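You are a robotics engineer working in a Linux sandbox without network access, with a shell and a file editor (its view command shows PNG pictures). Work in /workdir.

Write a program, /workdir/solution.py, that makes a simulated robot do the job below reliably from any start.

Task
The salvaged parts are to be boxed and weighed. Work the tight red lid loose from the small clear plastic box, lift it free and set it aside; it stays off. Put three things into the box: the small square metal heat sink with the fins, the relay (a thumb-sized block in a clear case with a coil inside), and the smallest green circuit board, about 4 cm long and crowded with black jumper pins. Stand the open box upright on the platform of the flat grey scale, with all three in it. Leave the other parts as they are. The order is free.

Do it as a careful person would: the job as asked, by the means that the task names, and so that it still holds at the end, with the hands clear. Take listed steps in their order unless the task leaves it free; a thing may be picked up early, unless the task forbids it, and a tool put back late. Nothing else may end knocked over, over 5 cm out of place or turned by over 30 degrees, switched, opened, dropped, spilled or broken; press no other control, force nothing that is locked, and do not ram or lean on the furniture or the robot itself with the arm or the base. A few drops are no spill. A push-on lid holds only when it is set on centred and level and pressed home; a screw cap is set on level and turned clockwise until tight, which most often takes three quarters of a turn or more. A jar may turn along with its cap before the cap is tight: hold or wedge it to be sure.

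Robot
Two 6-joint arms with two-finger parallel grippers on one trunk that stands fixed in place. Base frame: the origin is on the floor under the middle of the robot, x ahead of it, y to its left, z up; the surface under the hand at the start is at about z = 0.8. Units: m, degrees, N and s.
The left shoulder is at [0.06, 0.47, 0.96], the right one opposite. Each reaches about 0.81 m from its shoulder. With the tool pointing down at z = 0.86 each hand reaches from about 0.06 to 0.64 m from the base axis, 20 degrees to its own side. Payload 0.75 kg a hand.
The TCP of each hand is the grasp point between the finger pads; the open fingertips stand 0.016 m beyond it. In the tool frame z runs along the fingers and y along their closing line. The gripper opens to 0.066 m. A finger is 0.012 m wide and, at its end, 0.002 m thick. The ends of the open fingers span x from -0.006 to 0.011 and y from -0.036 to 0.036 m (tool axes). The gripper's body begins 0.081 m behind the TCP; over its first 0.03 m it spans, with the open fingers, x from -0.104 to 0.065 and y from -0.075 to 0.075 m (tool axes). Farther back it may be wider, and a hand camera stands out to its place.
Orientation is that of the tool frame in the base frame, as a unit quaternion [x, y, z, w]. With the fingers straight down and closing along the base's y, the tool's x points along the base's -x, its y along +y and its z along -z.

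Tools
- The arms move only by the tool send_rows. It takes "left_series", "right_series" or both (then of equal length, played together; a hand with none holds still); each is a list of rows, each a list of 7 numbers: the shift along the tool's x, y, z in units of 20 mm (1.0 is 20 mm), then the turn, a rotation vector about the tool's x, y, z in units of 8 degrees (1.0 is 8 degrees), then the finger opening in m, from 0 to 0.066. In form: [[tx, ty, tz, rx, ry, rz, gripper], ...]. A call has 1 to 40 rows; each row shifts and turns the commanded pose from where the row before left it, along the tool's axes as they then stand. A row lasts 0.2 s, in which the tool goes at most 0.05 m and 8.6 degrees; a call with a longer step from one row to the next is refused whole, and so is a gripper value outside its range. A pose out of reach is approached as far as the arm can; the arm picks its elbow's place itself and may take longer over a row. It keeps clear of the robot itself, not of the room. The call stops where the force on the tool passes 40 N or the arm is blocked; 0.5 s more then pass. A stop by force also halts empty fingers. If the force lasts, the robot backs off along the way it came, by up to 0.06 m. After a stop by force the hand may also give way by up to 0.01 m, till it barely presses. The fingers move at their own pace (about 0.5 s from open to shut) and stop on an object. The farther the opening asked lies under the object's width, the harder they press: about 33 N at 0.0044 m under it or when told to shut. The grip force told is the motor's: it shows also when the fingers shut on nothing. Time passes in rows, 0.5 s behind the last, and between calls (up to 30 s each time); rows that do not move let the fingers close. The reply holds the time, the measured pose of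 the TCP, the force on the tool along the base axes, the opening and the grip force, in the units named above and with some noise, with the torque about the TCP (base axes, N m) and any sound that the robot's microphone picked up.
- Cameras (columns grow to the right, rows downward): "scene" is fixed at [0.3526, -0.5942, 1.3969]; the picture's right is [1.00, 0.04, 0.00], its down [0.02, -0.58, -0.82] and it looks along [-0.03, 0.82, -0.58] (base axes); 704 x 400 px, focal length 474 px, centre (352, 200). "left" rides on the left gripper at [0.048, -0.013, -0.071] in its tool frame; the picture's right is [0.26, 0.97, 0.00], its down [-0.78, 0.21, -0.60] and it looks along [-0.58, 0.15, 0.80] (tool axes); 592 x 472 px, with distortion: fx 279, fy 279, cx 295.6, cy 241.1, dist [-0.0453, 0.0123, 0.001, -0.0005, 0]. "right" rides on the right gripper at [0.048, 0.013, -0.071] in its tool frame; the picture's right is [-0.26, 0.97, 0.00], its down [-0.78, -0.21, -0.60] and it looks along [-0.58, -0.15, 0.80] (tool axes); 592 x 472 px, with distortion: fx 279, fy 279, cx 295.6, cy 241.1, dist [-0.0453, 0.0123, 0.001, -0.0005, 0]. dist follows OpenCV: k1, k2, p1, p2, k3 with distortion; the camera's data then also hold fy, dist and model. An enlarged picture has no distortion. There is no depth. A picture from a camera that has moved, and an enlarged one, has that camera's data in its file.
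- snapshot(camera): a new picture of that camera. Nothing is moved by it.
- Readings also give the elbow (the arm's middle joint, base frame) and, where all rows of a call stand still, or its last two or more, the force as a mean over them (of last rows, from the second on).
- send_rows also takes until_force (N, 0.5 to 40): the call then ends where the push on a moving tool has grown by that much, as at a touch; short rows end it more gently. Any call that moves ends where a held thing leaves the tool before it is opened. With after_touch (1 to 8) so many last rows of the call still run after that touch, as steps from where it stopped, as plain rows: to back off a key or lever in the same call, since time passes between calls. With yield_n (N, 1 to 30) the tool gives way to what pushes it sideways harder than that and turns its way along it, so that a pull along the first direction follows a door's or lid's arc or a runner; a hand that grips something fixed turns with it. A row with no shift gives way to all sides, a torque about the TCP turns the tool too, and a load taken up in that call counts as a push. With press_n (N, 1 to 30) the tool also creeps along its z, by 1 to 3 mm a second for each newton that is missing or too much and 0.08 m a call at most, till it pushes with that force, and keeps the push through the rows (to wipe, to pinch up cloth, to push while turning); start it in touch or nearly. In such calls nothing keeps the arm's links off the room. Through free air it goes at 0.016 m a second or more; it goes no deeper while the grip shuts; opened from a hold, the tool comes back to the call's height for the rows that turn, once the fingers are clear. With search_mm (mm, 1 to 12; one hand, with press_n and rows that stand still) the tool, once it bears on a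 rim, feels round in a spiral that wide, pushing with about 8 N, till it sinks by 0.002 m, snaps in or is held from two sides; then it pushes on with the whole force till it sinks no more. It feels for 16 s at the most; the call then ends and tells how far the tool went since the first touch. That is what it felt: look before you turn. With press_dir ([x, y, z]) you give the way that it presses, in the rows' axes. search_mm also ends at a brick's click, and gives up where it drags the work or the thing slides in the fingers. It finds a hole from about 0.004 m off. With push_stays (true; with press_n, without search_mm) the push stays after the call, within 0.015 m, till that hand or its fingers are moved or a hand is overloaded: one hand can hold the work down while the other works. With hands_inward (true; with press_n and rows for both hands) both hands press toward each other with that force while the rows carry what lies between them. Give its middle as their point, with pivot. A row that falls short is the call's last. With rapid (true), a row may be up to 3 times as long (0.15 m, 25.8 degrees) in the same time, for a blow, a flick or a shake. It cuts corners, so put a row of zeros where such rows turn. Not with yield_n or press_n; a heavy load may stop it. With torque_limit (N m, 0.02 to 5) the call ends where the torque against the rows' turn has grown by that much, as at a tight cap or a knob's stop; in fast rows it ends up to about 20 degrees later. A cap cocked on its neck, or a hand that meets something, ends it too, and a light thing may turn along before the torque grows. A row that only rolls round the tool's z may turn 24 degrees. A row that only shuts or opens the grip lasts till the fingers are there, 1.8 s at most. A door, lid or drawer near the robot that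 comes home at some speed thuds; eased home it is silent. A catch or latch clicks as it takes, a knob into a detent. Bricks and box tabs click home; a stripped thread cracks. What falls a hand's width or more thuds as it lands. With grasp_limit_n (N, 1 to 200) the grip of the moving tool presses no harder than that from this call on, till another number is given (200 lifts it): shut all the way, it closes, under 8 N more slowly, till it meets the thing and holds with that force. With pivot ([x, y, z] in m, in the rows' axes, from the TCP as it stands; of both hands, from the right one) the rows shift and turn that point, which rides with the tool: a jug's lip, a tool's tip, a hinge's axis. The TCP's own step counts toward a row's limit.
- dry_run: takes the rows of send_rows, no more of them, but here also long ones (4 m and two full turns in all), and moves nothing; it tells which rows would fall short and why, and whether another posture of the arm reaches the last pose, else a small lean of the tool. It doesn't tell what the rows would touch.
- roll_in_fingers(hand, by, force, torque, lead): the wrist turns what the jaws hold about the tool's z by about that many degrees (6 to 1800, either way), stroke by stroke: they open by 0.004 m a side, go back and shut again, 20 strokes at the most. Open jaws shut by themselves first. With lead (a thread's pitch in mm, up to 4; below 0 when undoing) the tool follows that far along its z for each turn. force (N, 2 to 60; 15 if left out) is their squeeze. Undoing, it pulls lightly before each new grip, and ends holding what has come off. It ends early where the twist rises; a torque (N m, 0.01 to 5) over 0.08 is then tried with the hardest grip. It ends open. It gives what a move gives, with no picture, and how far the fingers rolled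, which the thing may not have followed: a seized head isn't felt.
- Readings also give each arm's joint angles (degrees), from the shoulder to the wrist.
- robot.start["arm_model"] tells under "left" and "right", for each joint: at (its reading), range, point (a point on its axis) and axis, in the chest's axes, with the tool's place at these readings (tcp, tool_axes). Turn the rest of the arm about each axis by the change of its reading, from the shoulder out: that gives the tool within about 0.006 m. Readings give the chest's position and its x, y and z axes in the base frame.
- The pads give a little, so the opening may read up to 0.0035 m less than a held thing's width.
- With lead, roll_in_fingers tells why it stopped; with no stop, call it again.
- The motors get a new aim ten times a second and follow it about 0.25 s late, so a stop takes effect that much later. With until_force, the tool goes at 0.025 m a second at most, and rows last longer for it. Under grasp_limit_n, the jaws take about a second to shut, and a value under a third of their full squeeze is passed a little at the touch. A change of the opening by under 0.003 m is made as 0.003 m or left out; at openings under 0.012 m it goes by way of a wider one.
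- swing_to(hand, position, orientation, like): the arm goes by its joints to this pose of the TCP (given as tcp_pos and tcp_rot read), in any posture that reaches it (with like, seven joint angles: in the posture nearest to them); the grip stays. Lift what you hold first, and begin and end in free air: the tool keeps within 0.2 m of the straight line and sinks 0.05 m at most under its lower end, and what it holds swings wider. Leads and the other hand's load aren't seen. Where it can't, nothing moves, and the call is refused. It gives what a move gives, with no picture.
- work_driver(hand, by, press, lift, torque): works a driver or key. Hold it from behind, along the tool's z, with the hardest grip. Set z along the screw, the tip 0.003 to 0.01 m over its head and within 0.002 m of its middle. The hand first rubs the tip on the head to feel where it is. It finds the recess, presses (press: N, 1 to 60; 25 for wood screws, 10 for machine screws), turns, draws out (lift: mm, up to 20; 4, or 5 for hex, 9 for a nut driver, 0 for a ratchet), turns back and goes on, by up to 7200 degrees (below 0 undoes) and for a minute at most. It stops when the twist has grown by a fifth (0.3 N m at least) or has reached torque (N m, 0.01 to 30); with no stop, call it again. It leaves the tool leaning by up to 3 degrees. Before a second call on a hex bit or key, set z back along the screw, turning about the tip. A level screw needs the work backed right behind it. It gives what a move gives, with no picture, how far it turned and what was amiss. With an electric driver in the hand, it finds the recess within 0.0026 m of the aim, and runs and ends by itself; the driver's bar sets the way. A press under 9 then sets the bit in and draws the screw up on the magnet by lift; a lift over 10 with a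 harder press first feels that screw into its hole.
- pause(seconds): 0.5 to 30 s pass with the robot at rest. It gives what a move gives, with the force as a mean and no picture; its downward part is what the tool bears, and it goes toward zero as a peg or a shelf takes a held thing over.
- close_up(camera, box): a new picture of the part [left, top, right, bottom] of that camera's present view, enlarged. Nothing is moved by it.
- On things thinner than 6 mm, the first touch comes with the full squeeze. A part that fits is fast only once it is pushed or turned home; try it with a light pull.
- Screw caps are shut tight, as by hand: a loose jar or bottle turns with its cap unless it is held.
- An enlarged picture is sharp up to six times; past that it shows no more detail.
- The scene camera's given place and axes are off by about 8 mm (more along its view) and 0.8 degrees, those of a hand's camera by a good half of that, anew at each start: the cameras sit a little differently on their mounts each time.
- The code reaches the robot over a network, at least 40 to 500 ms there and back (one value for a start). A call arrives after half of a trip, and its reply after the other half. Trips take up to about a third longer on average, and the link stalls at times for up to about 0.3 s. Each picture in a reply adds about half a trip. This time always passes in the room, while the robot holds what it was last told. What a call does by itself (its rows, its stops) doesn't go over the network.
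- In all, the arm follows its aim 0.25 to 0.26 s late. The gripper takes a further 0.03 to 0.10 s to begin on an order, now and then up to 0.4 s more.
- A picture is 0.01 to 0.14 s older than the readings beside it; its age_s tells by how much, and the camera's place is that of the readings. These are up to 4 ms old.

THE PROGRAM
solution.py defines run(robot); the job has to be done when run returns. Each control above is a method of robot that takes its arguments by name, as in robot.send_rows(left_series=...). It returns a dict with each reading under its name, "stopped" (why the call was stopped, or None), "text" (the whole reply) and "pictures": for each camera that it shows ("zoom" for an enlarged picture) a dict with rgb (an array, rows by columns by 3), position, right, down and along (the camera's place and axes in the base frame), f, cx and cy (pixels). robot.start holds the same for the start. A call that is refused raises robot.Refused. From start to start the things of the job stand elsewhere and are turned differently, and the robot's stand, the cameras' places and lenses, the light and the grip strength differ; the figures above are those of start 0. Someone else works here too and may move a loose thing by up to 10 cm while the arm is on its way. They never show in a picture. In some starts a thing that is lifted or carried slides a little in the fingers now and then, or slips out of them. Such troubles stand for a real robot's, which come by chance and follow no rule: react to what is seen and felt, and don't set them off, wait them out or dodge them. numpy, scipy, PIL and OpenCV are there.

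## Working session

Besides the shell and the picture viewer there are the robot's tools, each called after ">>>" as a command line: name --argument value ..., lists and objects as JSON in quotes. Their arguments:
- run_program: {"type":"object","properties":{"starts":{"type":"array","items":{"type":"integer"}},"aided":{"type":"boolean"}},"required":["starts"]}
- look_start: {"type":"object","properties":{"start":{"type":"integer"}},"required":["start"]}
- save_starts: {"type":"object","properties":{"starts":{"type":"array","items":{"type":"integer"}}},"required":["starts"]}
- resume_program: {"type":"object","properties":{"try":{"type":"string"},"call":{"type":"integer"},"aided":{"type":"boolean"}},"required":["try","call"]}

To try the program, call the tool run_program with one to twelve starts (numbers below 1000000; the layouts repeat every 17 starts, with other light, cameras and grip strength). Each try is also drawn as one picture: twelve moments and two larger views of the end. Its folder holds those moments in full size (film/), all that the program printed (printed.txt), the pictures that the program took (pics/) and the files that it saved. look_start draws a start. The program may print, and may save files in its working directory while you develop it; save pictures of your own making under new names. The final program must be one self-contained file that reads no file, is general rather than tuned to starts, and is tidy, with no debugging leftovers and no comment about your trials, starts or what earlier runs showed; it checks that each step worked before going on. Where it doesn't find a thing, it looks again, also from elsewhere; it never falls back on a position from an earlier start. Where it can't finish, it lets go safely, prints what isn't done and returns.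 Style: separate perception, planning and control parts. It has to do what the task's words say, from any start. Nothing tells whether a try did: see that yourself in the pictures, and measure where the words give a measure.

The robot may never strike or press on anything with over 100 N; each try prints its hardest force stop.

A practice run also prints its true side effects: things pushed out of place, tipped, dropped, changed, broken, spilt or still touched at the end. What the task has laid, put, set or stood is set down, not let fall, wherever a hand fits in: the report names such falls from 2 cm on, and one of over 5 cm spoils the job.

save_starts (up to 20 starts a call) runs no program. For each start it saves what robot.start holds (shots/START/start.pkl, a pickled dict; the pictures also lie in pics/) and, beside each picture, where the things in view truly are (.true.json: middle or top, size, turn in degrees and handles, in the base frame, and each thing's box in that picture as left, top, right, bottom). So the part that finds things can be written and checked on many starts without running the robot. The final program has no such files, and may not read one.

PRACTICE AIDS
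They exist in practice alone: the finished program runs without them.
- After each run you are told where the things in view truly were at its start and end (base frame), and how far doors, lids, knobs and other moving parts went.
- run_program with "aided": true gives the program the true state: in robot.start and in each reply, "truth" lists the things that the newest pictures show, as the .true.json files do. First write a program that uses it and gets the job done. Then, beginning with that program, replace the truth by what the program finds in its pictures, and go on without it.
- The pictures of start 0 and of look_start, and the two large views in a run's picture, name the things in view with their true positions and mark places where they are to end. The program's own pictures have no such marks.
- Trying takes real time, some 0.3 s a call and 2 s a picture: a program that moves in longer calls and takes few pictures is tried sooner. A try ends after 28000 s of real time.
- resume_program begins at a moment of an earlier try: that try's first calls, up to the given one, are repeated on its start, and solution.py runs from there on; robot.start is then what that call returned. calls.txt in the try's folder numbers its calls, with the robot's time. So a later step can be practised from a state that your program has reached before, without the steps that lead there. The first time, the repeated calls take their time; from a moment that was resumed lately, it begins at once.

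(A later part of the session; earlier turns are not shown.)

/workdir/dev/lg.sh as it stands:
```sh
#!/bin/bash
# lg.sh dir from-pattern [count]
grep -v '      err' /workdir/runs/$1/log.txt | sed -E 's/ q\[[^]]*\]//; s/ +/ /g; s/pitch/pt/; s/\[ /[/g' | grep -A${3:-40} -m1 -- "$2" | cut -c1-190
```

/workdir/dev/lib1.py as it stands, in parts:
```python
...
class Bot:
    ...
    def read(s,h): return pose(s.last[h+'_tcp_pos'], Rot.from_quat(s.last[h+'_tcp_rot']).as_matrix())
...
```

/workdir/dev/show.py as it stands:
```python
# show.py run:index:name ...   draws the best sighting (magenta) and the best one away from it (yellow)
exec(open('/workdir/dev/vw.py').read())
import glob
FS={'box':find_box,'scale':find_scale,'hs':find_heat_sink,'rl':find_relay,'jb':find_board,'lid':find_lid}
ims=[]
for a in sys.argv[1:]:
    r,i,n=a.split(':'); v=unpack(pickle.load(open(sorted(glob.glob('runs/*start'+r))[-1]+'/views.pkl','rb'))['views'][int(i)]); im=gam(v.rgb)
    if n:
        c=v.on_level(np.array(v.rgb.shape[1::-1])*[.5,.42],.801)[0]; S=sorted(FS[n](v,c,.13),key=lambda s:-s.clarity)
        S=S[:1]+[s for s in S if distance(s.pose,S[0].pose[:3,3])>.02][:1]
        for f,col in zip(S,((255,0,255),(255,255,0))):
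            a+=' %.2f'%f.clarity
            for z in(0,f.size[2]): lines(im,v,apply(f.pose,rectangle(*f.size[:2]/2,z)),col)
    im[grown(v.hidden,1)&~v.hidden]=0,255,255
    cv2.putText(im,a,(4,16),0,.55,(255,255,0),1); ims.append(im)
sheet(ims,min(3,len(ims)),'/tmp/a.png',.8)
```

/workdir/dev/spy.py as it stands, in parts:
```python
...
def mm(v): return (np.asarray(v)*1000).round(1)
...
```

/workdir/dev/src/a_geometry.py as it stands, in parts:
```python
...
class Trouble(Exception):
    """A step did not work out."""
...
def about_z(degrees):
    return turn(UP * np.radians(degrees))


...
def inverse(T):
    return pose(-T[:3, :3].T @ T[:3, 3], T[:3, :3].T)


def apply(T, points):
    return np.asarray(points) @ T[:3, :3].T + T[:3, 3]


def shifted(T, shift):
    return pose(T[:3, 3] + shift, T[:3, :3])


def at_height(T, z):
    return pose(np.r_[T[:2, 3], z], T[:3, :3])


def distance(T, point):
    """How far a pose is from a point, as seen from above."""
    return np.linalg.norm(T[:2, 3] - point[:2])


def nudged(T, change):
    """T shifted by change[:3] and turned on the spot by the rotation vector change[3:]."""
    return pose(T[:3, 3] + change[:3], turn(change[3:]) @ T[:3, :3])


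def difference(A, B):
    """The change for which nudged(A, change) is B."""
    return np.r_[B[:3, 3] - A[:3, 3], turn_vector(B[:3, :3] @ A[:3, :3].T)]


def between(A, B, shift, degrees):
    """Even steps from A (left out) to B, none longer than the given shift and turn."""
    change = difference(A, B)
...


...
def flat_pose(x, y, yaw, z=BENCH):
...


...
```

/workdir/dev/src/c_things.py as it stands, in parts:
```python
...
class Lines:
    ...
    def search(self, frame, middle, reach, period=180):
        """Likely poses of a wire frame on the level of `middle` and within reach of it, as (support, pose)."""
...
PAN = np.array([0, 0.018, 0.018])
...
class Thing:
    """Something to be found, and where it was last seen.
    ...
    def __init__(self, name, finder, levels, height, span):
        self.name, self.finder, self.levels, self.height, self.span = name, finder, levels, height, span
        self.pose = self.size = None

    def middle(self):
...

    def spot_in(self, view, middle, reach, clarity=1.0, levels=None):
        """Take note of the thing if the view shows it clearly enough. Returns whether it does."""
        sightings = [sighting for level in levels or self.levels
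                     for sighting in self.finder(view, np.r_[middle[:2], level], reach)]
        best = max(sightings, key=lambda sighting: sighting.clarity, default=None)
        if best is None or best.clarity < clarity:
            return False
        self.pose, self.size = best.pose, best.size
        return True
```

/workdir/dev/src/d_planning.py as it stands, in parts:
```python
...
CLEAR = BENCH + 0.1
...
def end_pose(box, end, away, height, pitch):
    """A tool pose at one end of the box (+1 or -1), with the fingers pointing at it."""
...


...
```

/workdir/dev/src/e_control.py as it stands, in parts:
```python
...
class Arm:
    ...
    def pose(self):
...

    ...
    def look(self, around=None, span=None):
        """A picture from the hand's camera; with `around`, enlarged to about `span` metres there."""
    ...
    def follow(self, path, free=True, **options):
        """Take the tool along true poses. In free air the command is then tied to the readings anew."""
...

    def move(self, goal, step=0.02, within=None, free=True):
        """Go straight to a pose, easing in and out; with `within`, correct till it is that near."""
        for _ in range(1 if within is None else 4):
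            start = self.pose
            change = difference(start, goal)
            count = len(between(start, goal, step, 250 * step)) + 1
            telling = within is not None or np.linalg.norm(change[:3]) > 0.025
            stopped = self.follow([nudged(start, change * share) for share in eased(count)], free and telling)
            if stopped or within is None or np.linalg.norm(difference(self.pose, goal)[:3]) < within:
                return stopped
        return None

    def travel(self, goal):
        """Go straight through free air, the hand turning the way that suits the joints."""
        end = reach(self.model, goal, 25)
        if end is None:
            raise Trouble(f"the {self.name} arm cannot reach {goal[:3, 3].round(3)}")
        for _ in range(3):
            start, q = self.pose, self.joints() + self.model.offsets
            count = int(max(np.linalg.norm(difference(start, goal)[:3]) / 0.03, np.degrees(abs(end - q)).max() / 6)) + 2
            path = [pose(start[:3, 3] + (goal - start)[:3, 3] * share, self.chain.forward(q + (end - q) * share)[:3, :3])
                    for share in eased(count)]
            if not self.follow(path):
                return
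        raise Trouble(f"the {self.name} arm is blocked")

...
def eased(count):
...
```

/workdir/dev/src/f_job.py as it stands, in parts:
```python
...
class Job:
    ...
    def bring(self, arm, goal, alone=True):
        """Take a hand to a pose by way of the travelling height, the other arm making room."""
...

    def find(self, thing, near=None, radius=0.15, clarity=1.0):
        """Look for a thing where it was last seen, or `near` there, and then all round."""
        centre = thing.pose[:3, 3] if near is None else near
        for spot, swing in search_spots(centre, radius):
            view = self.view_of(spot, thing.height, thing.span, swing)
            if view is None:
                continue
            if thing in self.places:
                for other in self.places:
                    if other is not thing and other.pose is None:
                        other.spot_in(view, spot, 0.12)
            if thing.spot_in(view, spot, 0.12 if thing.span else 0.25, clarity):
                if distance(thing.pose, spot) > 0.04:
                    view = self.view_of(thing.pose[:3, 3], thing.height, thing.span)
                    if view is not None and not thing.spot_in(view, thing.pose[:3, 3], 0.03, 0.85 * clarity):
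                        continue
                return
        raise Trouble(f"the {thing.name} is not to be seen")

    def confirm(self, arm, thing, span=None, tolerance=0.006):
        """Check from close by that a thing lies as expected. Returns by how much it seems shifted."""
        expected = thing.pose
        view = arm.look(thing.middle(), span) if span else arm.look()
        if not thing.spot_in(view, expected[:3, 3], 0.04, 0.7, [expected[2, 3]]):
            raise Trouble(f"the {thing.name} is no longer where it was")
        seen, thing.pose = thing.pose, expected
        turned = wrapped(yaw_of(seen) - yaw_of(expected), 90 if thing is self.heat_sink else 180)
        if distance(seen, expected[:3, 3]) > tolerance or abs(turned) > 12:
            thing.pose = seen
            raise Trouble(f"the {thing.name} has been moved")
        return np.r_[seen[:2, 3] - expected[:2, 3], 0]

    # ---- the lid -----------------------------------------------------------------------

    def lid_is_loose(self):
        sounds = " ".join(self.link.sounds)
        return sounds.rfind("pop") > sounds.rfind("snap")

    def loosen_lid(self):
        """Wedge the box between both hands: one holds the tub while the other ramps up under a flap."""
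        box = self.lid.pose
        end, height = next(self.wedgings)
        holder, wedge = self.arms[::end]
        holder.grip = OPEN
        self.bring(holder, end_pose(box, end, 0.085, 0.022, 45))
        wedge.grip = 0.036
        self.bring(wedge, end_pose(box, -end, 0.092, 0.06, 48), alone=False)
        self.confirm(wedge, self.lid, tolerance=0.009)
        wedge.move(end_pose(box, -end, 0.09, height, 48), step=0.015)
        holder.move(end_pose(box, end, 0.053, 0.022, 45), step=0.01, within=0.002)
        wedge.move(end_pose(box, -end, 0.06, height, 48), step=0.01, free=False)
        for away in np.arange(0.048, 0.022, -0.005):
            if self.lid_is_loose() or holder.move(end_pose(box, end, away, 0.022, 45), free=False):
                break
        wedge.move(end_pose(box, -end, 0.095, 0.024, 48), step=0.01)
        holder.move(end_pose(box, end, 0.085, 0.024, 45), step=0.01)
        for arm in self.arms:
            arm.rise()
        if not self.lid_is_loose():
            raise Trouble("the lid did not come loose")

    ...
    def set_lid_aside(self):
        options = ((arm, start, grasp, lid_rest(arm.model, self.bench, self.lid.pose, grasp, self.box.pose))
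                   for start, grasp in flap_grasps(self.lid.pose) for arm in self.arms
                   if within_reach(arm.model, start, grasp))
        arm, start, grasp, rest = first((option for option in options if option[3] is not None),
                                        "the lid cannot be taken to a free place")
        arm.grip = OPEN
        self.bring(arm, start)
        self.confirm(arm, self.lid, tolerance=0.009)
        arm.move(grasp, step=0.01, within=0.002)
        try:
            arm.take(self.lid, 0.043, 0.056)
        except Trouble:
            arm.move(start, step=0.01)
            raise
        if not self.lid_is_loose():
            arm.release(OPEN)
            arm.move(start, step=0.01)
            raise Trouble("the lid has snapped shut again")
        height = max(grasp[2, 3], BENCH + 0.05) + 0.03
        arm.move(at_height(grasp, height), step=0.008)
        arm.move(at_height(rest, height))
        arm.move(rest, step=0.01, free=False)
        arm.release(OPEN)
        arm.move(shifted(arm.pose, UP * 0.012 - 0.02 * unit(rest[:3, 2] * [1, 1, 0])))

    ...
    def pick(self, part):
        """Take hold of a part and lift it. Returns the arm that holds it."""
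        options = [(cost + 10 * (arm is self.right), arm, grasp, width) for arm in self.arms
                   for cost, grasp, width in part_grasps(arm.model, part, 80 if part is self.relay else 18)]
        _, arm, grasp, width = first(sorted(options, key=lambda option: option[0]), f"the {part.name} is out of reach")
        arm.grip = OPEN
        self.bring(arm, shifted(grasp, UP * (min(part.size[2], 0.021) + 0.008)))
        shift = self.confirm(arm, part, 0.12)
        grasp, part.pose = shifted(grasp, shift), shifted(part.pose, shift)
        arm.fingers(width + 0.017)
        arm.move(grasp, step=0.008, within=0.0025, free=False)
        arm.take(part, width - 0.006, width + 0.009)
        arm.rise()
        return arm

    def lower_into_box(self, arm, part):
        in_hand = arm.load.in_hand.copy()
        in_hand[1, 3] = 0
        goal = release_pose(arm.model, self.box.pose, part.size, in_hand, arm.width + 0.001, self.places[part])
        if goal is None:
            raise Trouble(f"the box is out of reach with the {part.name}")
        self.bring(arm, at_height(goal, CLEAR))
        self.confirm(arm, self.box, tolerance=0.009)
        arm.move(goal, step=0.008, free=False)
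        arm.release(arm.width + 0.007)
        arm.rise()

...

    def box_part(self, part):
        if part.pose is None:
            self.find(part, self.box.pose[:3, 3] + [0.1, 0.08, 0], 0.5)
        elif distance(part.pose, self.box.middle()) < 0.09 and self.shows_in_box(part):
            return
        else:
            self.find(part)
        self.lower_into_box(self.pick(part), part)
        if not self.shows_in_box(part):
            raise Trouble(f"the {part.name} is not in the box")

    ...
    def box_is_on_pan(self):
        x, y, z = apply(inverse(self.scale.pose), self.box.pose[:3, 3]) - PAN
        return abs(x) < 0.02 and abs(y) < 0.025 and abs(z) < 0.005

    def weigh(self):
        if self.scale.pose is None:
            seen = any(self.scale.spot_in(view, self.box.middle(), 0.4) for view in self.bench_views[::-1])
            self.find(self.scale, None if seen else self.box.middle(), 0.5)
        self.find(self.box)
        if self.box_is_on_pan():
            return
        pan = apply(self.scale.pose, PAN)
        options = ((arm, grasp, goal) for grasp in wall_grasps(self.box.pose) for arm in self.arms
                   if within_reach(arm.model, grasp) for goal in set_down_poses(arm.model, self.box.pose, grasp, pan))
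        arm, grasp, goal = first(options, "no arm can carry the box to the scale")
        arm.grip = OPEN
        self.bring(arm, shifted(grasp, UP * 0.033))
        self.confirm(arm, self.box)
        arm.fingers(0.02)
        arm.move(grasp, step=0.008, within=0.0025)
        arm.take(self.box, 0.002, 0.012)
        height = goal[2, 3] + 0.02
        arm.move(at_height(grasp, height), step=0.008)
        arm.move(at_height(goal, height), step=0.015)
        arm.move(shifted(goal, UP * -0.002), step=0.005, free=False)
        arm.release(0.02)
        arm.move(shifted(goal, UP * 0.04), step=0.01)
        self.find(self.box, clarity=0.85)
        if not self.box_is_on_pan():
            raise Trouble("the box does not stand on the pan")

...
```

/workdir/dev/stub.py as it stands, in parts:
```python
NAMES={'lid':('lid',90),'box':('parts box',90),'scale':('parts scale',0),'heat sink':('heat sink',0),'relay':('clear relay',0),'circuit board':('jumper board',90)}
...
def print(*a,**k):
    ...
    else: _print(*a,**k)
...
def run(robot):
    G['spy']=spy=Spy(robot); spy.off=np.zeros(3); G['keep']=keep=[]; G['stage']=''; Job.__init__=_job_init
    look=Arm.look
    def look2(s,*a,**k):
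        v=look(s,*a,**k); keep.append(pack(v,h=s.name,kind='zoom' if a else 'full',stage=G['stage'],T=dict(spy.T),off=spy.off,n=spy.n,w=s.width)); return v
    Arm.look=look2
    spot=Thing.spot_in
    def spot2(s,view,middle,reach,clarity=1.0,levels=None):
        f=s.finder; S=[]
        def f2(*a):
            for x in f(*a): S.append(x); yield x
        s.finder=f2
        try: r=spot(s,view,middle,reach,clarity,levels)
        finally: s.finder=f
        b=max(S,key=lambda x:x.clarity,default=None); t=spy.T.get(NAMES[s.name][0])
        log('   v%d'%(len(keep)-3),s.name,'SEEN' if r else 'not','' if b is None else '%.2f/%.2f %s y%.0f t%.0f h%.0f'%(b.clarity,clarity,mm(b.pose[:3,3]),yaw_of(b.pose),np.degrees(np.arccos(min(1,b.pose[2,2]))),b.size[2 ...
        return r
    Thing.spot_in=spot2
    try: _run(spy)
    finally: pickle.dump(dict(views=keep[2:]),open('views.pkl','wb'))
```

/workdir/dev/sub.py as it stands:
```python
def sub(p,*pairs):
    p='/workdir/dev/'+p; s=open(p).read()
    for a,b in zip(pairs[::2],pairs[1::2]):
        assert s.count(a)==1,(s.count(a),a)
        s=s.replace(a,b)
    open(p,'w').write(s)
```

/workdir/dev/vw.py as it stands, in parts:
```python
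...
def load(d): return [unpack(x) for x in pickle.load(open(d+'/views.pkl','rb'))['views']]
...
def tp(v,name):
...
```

View /tmp/a.png

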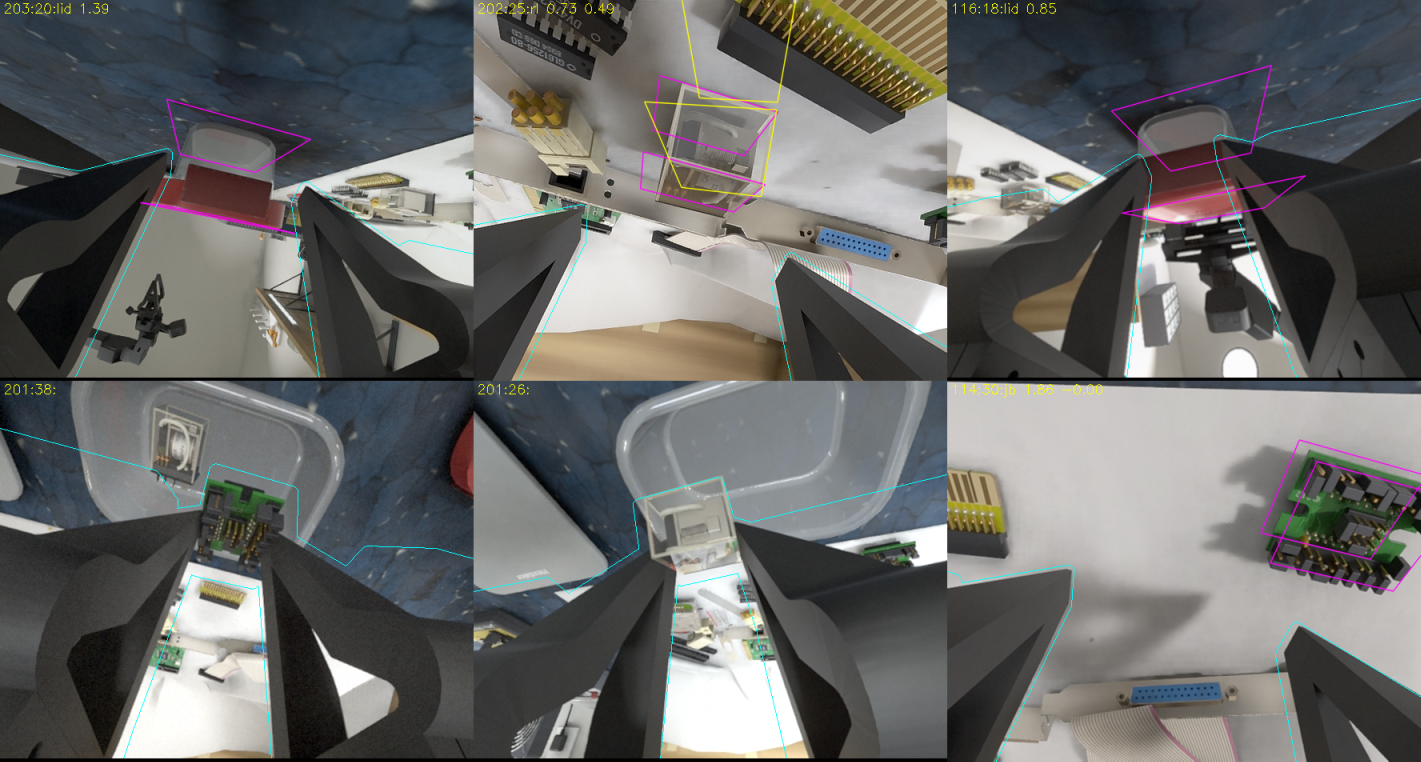

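```bash
cd /workdir && L(){ grep -v '      err' runs/$1/log.txt | sed -E 's/ q\[[^]]*\]//; s/ +/ /g; s/pitch/pt/; s/\[ /[/g' | grep -B$3 -A$4 -- "$2" | cut -c1-200; }; L 035_start116 'slipped' 4 0; L 035_start201 'slipped' 4 0;  L 035_start116 'not stand on' 10 8; L 035_start200 'stopped' 1 0; L 035_start114 'no longer' 5 0
```

```text
157 t329 L n2 p[385.6 246.3 817.4] pt90 F[8 -4 -6] w57.0/0 
158 t330 L n2 p[385.6 246.4 817.4] pt90 F[10 -7 -7] w57.0/0 
159 t332 L n4 p[385.8 247.2 817.7] pt90 F[12 -6 1] w39.1/32 hs[382 251 807 y-174 t0] 
160 t334 L n7 p[385.6 247.1 886.2] pt90 F[-2 2 0] w0.0/23 hs[383 251 807 y-174 t0] stopped in row 6 (left hand): the held thing left the tool; the commanded pose is now the measured one
!! 160 Setback: the heat sink slipped out of the fingers.
--
170 t350 L n4 p[387.7 246. 839. ] pt90 F[-2 1 3] w57.0/0 
171 t351 L n4 p[386.5 245.4 818.7] pt90 F[4 -3 6] w57.0/0 
172 t353 L n4 p[386.2 245.8 817.7] pt90 F[-7 5 5] w39.5/32 hs[383 250 807 y-174 t0] 
173 t355 L n7 p[385.1 245. 881.7] pt90 F[-1 1 0] w0.0/22 hs[382 249 807 y-174 t0] stopped in row 5 (left hand): the held thing left the tool; the commanded pose is now the measured one
!! 173 Setback: the heat sink slipped out of the fingers.
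106 t227 R n4 p[585.9 -13. 851.6] pt42 F[2 4 4] w43.0/0 
107 t228 R n5 p[587.7 -10. 822.2] pt42 F[-19 -22 5] w43.0/0 
108 t230 R n4 p[588.7 -9.7 822.9] pt42 F[-11 -13 4] w25.5/21 rl[599 -4 812 y-85 t0] 
109 t232 R n7 p[589.4 -10.7 893. ] pt42 F[-1 -3 0] w0.0/16 rl[591 -2 812 y-68 t0] stopped in row 6 (right hand): the held thing left the tool; the commanded pose is now the measured one
!! 109 Setback: the relay slipped out of the fingers.
--
248 t503 L n4 p[384.2 249.5 838.9] pt90 F[0 1 4] w57.0/0 
249 t505 L n4 p[384.4 249.2 818.2] pt90 F[3 -2 6] w57.0/0 
250 t506 L n4 p[384.5 249.4 817.4] pt90 F[0 1 7] w39.5/21 
251 t509 L n7 p[385. 250. 899.] pt89 F[0 1 0] w0.0/16 hs[382 261 807 y-179 t0] stopped in row 7 (left hand): the held thing left the tool; the commanded pose is now the measured one
!! 251 Setback: the heat sink slipped out of the fingers.
205 t409 R n2 p[379.3 -18.6 843.8] pt74 F[5 7 -7] w20.1/0 
206 t411 R n4 p[380.4 -18.5 846.4] pt74 F[11 17 -1] w3.4/32 box[420 -13 827 y-91 t1] hs[419 -10 832 y180 t4] jb[421 4 814 y-3 t1] rl[418 -37 815 y-94 t1] 
207 t413 R n6 p[381.5 -18.4 883.5] pt74 F[0 -3 -10] w3.4/32 box[420 -13 864 y-91 t1] hs[419 -9 869 y180 t4] jb[421 5 851 y-3 t1] rl[419 -36 852 y-94 t1] 
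208 t417 R n17 p[351.7 -254.4 884.7] pt74 F[12 9 -3] w3.4/32 box[393 -249 866 y-90 t2] hs[392 -245 871 y-180 t4] jb[393 -231 854 y-3 t2] rl[392 -272 855 y-93 t2] 
209 t419 R n6 p[353.9 -255.7 863.2] pt74 F[3 2 7] w3.4/32 box[396 -251 845 y-90 t2] hs[395 -247 850 y-180 t4] jb[396 -233 832 y-3 t2] rl[394 -274 834 y-93 t2] 
210 t422 R n4 p[354.4 -256.5 863.2] pt74 F[0 -2 1] w19.4/0 box[396 -251 844 y-90 t0] hs[397 -247 849 y-178 t3] jb[397 -233 832 y-2 t0] rl[395 -274 832 y-93 t0] 
211 t424 R n6 p[353.8 -255.3 906.1] pt74 F[0 -1 -9] w19.4/0 
212 t427 R n14 p[348.8 -274.9 932.1] pt85 F[-12 -7 -3] w66.1/0 
213 close_up right 
 v58 box SEEN 0.99/0.85 [398.2 -256.8 809. ] y-1 t0 h53 d[5.6 -1. ]
!! 213 Setback: the box does not stand on the pan.
## /clear_hands
214 t429 L n4 p[331.9 420.1 1086.9] pt89 F[3 1 0] w66.1/0 
215 t431 R n4 p[349.3 -274.4 933. ] pt85 F[-8 -6 -2] w66.1/0 
## /weigh
216 t432 R n2 p[352.1 -274.1 933. ] pt85 F[-11 -7 -1] w66.1/0 
217 close_up right 
 v59 box SEEN 1.08/1.00 [388.2 -256.2 818. ] y-1 t0 h53 d[-4.4 -0.3]
218 t435 R n8 p[328.2 -419.5 1081.8] pt90 F[0 1 -8] w66.1/0 
82 t184 L n10 p[593.3 94.9 900.7] pt62 F[-28 27 -4] w66.0/0 
83 t185 L n6 p[592.1 94.5 884.5] pt62 F[-21 19 -5] w66.0/0 stopped in row 4 (left hand): the force on the tool passed its limit at 40 N (the readings are from after the stop); the commanded pose is no
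--
## /box_part:relay
87 t190 L n10 p[592.1 97.3 924.1] pt62 F[5 -4 5] w66.0/0 stopped in row 3 (left hand): the force on the tool passed its limit at 40 N (the readings are from after the stop); the commanded pose is now 
88 t192 L n10 p[580.8 102.9 903.4] pt65 F[-27 23 -4] w66.0/0 stopped in row 5 (left hand): the force on the tool passed its limit at 40 N (the readings are from after the stop); the commanded pose is 
--
## /box_part:relay/lower_into_box:relay
101 t216 L n7 p[585.4 92.4 905.4] pt60 F[-26 24 -5] w25.5/20 rl[591 90 896 y-84 t1] stopped in row 3 (left hand): the force on the tool passed its limit at 40 N (the readings are from after the stop);
## /box_part:circuit board/pick:circuit board
101 t229 L n4 p[617.8 231.8 901.7] pt82 F[-32 14 -5] w66.0/0 jb[604 261 811 y-103 t0] 
102 t231 L n6 p[617.7 232.2 846.9] pt82 F[6 -2 6] w66.0/0 jb[597 277 811 y-103 t0] 
103 close_up left 
 v30 circuit board not 0.56/0.70 [594.1 271.7 802. ] y3 t0 h19 d[-0.6 -5.5]
!! 103 Setback: the circuit board is no longer where it was.
```

```bash
cd /workdir && grep -B1 stopped runs/035_start200/log.txt | grep -o 'p\[.*q\[[^]]*\]'; cat > dev/e23.py <<'E'
exec(open('/workdir/dev/vw.py').read())
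import glob,re
name=sys.argv[1]; F={'lid':find_lid,'box':find_box,'heat sink':find_heat_sink,'relay':find_relay,'circuit board':find_board}[name]
rng=np.random.default_rng(0)
def same(v,p): return max([s.clarity for s in F(v,p,float(sys.argv[4])) if distance(s.pose,p)<.008],default=0)
for r in sorted(glob.glob(sys.argv[3])):
    o=r[-8:]
    for i,v in enumerate(load(r)):
        if not re.search(sys.argv[2],v.stage): continue
        T=tp(v,name); p=T[:3,3]
        if name=='relay': p=(T@flat_pose(0,-.003,0,0))[:3,3]
        o+=' |%d %.2f /'%(i,same(v,p))+' '.join('%.2f'%same(v,p+about_z(a)@[rng.uniform(.025,.06),0,0]) for a in rng.uniform(0,360,2))
    print(o,flush=True)
E
python3 dev/e23.py box 'lower.*confirm' 'runs/03[45]*' 0.012;  python3 dev/e23.py relay 'pick:relay/confirm' 'runs/03[45]*' 0.006
```

```text
p[592.1  94.5 884.5] pitch62 F[-21  19  -5] w66.0/0 q[ 42  58  33 -21  70  51]
p[592.1  97.3 924.1] pitch62 F[ 5 -4  5] w66.0/0 q[ 41  54  33 -19  72  47]
p[580.8 102.9 903.4] pitch65 F[-27  23  -4] w66.0/0 q[ 40  53  39 -17  71  40]
p[585.4  92.4 905.4] pitch60 F[-26  24  -5] w25.5/20 q[ 43  54  38 -24  69  53]
start103 |26 1.07 /0.66 0.53 |33 0.96 /0.42 0.00 |42 1.06 /0.53 0.69
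start114
start114 |26 1.10 /0.00 0.64 |34 1.09 /0.75 0.50 |47 1.09 /0.00 0.00
start116 |29 1.00 /0.00 0.32 |34 0.85 /0.41 0.00 |52 1.07 /0.00 0.00
start200 |27 0.93 /0.24 0.00 |34 0.96 /0.32 0.00 |45 0.98 /0.51 0.00
start201 |26 0.76 /0.42 0.59 |31 0.80 /0.63 0.47 |38 0.84 /0.56 0.53 |41 0.83 /0.69 0.00 |44 0.90 /0.59 0.48 |47 0.60 /0.27 0.43 |50 0.41 /0.38 0.50 |64 0.84 /0.00 0.50 |67 0.95 /0.00 0.00
start202 |38 1.07 /0.48 0.34 |52 1.11 /0.00 0.00
start203
start103 |25 0.88 /0.52 0.56
start114
start114 |25 1.31 /0.35 0.51
start116 |28 1.15 /0.50 0.54
start200 |26 1.31 /0.38 0.51
start201 |25 0.99 /0.00 0.63 |28 1.15 /0.00 0.00 |30 1.26 /0.33 0.27
start202 |25 0.76 /0.42 0.47 |27 0.79 /0.00 0.37 |29 0.71 /0.49 0.00 |31 0.75 /0.48 0.53 |33 0.81 /0.56 0.00 |35 0.80 /0.00 0.00
start203
```

```bash
cd /workdir && python3 dev/show.py 201:44: 201:47: 201:50: ; dev/lg.sh 035_start201 'v46 ' 10
```

```text
 v46 circuit board SEEN 1.83/0.70 [564.7 97.2 802. ] y0 t0 h19 d[2.1 -3.9]
194 t405 L n4 p[564.2 98.8 848. ] pt66 F[-9 4 2] w44.1/0 
195 t407 L n5 p[564.5 97.4 822.8] pt66 F[8 -4 5] w44.1/0 
196 t408 L n4 p[564.6 96.5 822.2] pt66 F[11 -5 7] w26.2/21 jb[565 104 811 y-89 t1] 
197 t410 L n7 p[565.5 95.9 900.3] pt66 F[-3 2 -8] w26.2/21 jb[566 104 890 y-89 t0] 
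## /box_part:circuit board/lower_into_box:circuit board
198 t412 L n7 p[452.9 -14.3 895.2] pt75 F[-17 22 -2] w26.2/21 jb[458 -5 885 y-84 t21] 
199 snapshot left 
 v47 box not 0.50/0.70 [458.6 -17.1 800. ] y90 t0 h53 d[41.9 14.8]
!! 199 Setback: the box is no longer where it was.
## /clear_hands
```

View /tmp/a.png

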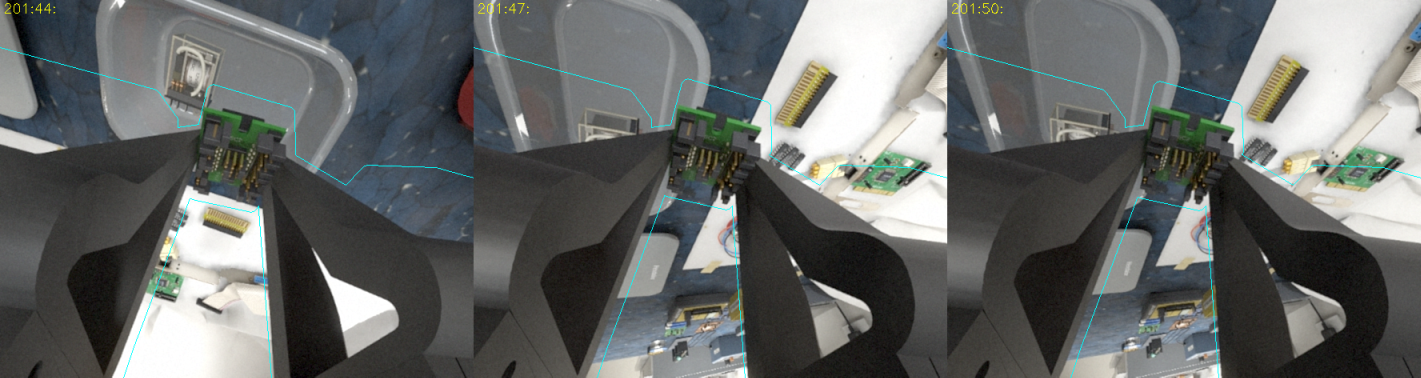

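```bash
cd /workdir && python3 - <<'E'
exec(open('dev/sub.py').read())
sub('src/c_things.py','''        self.pose = self.size = None
''','''        self.pose = self.size = self.doubted_at = None
''','''        self.pose, self.size = best.pose, best.size
        return True
''','''        self.pose, self.size = best.pose, best.size
        return True

    def stays_in(self, view):
        """Whether the view shows the thing where it was last seen, rather than somewhere near."""
        place = self.pose[:3, 3]
        sightings = list(self.finder(view, place, 0.012)) + list(self.finder(view, place, 0.04))
        there = max((sighting.clarity for sighting in sightings if distance(sighting.pose, place) < 0.009), default=0)
        return there > 0.7 and not any(sighting.clarity > max(1, 1.15 * there) for sighting in sightings)
''')
s=open('dev/src/f_job.py').read()
a=s.index('    def confirm('); b=s.index('    # ---- the lid')
sub('src/f_job.py',s[a:b],'''    def confirm(self, arm, thing, span=None):
        """Glance at a thing from close by, to be sure that it has not been moved meanwhile.

        One that was doubted, and was then found in the same place, is not doubted again.
        """
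        doubted_at, thing.doubted_at = thing.doubted_at, None
        if doubted_at is not None and distance(thing.pose, doubted_at) < 0.005:
            return
        if not thing.stays_in(arm.look(thing.middle(), span) if span else arm.look()):
            thing.doubted_at = thing.pose[:3, 3]
            raise Trouble(f"the {thing.name} seems to have been moved")

''','''        wedge.grip = 0.036
        self.bring(wedge, end_pose(box, -end, 0.092, 0.06, 48), alone=False)
        self.confirm(wedge, self.lid, tolerance=0.009)
''','''        self.bring(wedge, at_height(end_pose(box, -end, 0.09, 0, 48), CLEAR), alone=False)
        self.confirm(wedge, self.lid)
        wedge.grip = 0.036
''','''        self.bring(arm, start)
        self.confirm(arm, self.lid, tolerance=0.009)
''','''        self.bring(arm, at_height(start, CLEAR))
        self.confirm(arm, self.lid)
        arm.move(start, step=0.015)
''','''        shift = self.confirm(arm, part, 0.12)
        grasp, part.pose = shifted(grasp, shift), shifted(part.pose, shift)
''','''        self.confirm(arm, part, 0.12)
''','self.confirm(arm, self.box, tolerance=0.009)','self.confirm(arm, self.box)',
'''    def box_part(self, part):
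''','''    def box_part(self, part):
        if self.box.doubted_at is not None:
            self.find(self.box)
''','''        x, y, z = apply(inverse(self.scale.pose), self.box.pose[:3, 3]) - PAN
        return abs(x) < 0.02 and abs(y) < 0.025 and abs(z) < 0.005
''','''        x, y, _ = apply(inverse(self.scale.pose), self.box.pose[:3, 3]) - PAN
        return abs(x) < 0.02 and abs(y) < 0.025
''','near=None, radius=0.15,','near=None, radius=0.25,')
s=open('dev/src/e_control.py').read()
a=s.index('    def move('); b=s.index('    def travel(')
sub('src/e_control.py',s[a:b],'''    def move(self, goal, step=0.02, within=None, free=True):
        """Go straight to a pose, easing in and out; with `within`, correct till it is that near.

        The joints' friction alone can set off a force stop, so only a repeated stop counts and is returned.
        """
        for _ in range(4):
            start = self.pose
            change = difference(start, goal)
            count = len(between(start, goal, step, 250 * step)) + 1
            telling = within is not None or np.linalg.norm(change[:3]) > 0.025
            stopped = self.follow([nudged(start, change * share) for share in eased(count)], free and telling)
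            if not stopped and (within is None or np.linalg.norm(difference(self.pose, goal)[:3]) < within):
                break
        return stopped

''','''        for _ in range(3):
            start, q =''','''        for _ in range(5):
            start, q =''')
sub('stub.py','''    Thing.spot_in=spot2
''','''    Thing.spot_in=spot2
    stays=Thing.stays_in
    def stays2(s,view):
        f=s.finder; S=[]
        def f2(*a):
            for x in f(*a): S.append(x); yield x
        s.finder=f2
        try: r=stays(s,view)
        finally: s.finder=f
        t=spy.T.get(NAMES[s.name][0]); d=mm(s.pose[:2,3]-t['centre'][:2]-spy.off[:2]) if t else None
        (log if r else res)('   v%d'%(len(keep)-3),s.name,'STAYS' if r else 'DOUBT','%.2f best %.2f'%(max([x.clarity for x in S if distance(x.pose,s.pose[:3,3])<.009],default=0),max([x.clarity for x in S],default=0)),'d%s'%d)
        return r
    Thing.stays_in=stays2
''')
E
dev/mk.sh dev/spy.py dev/stub.py
```

```text
(no output)
```

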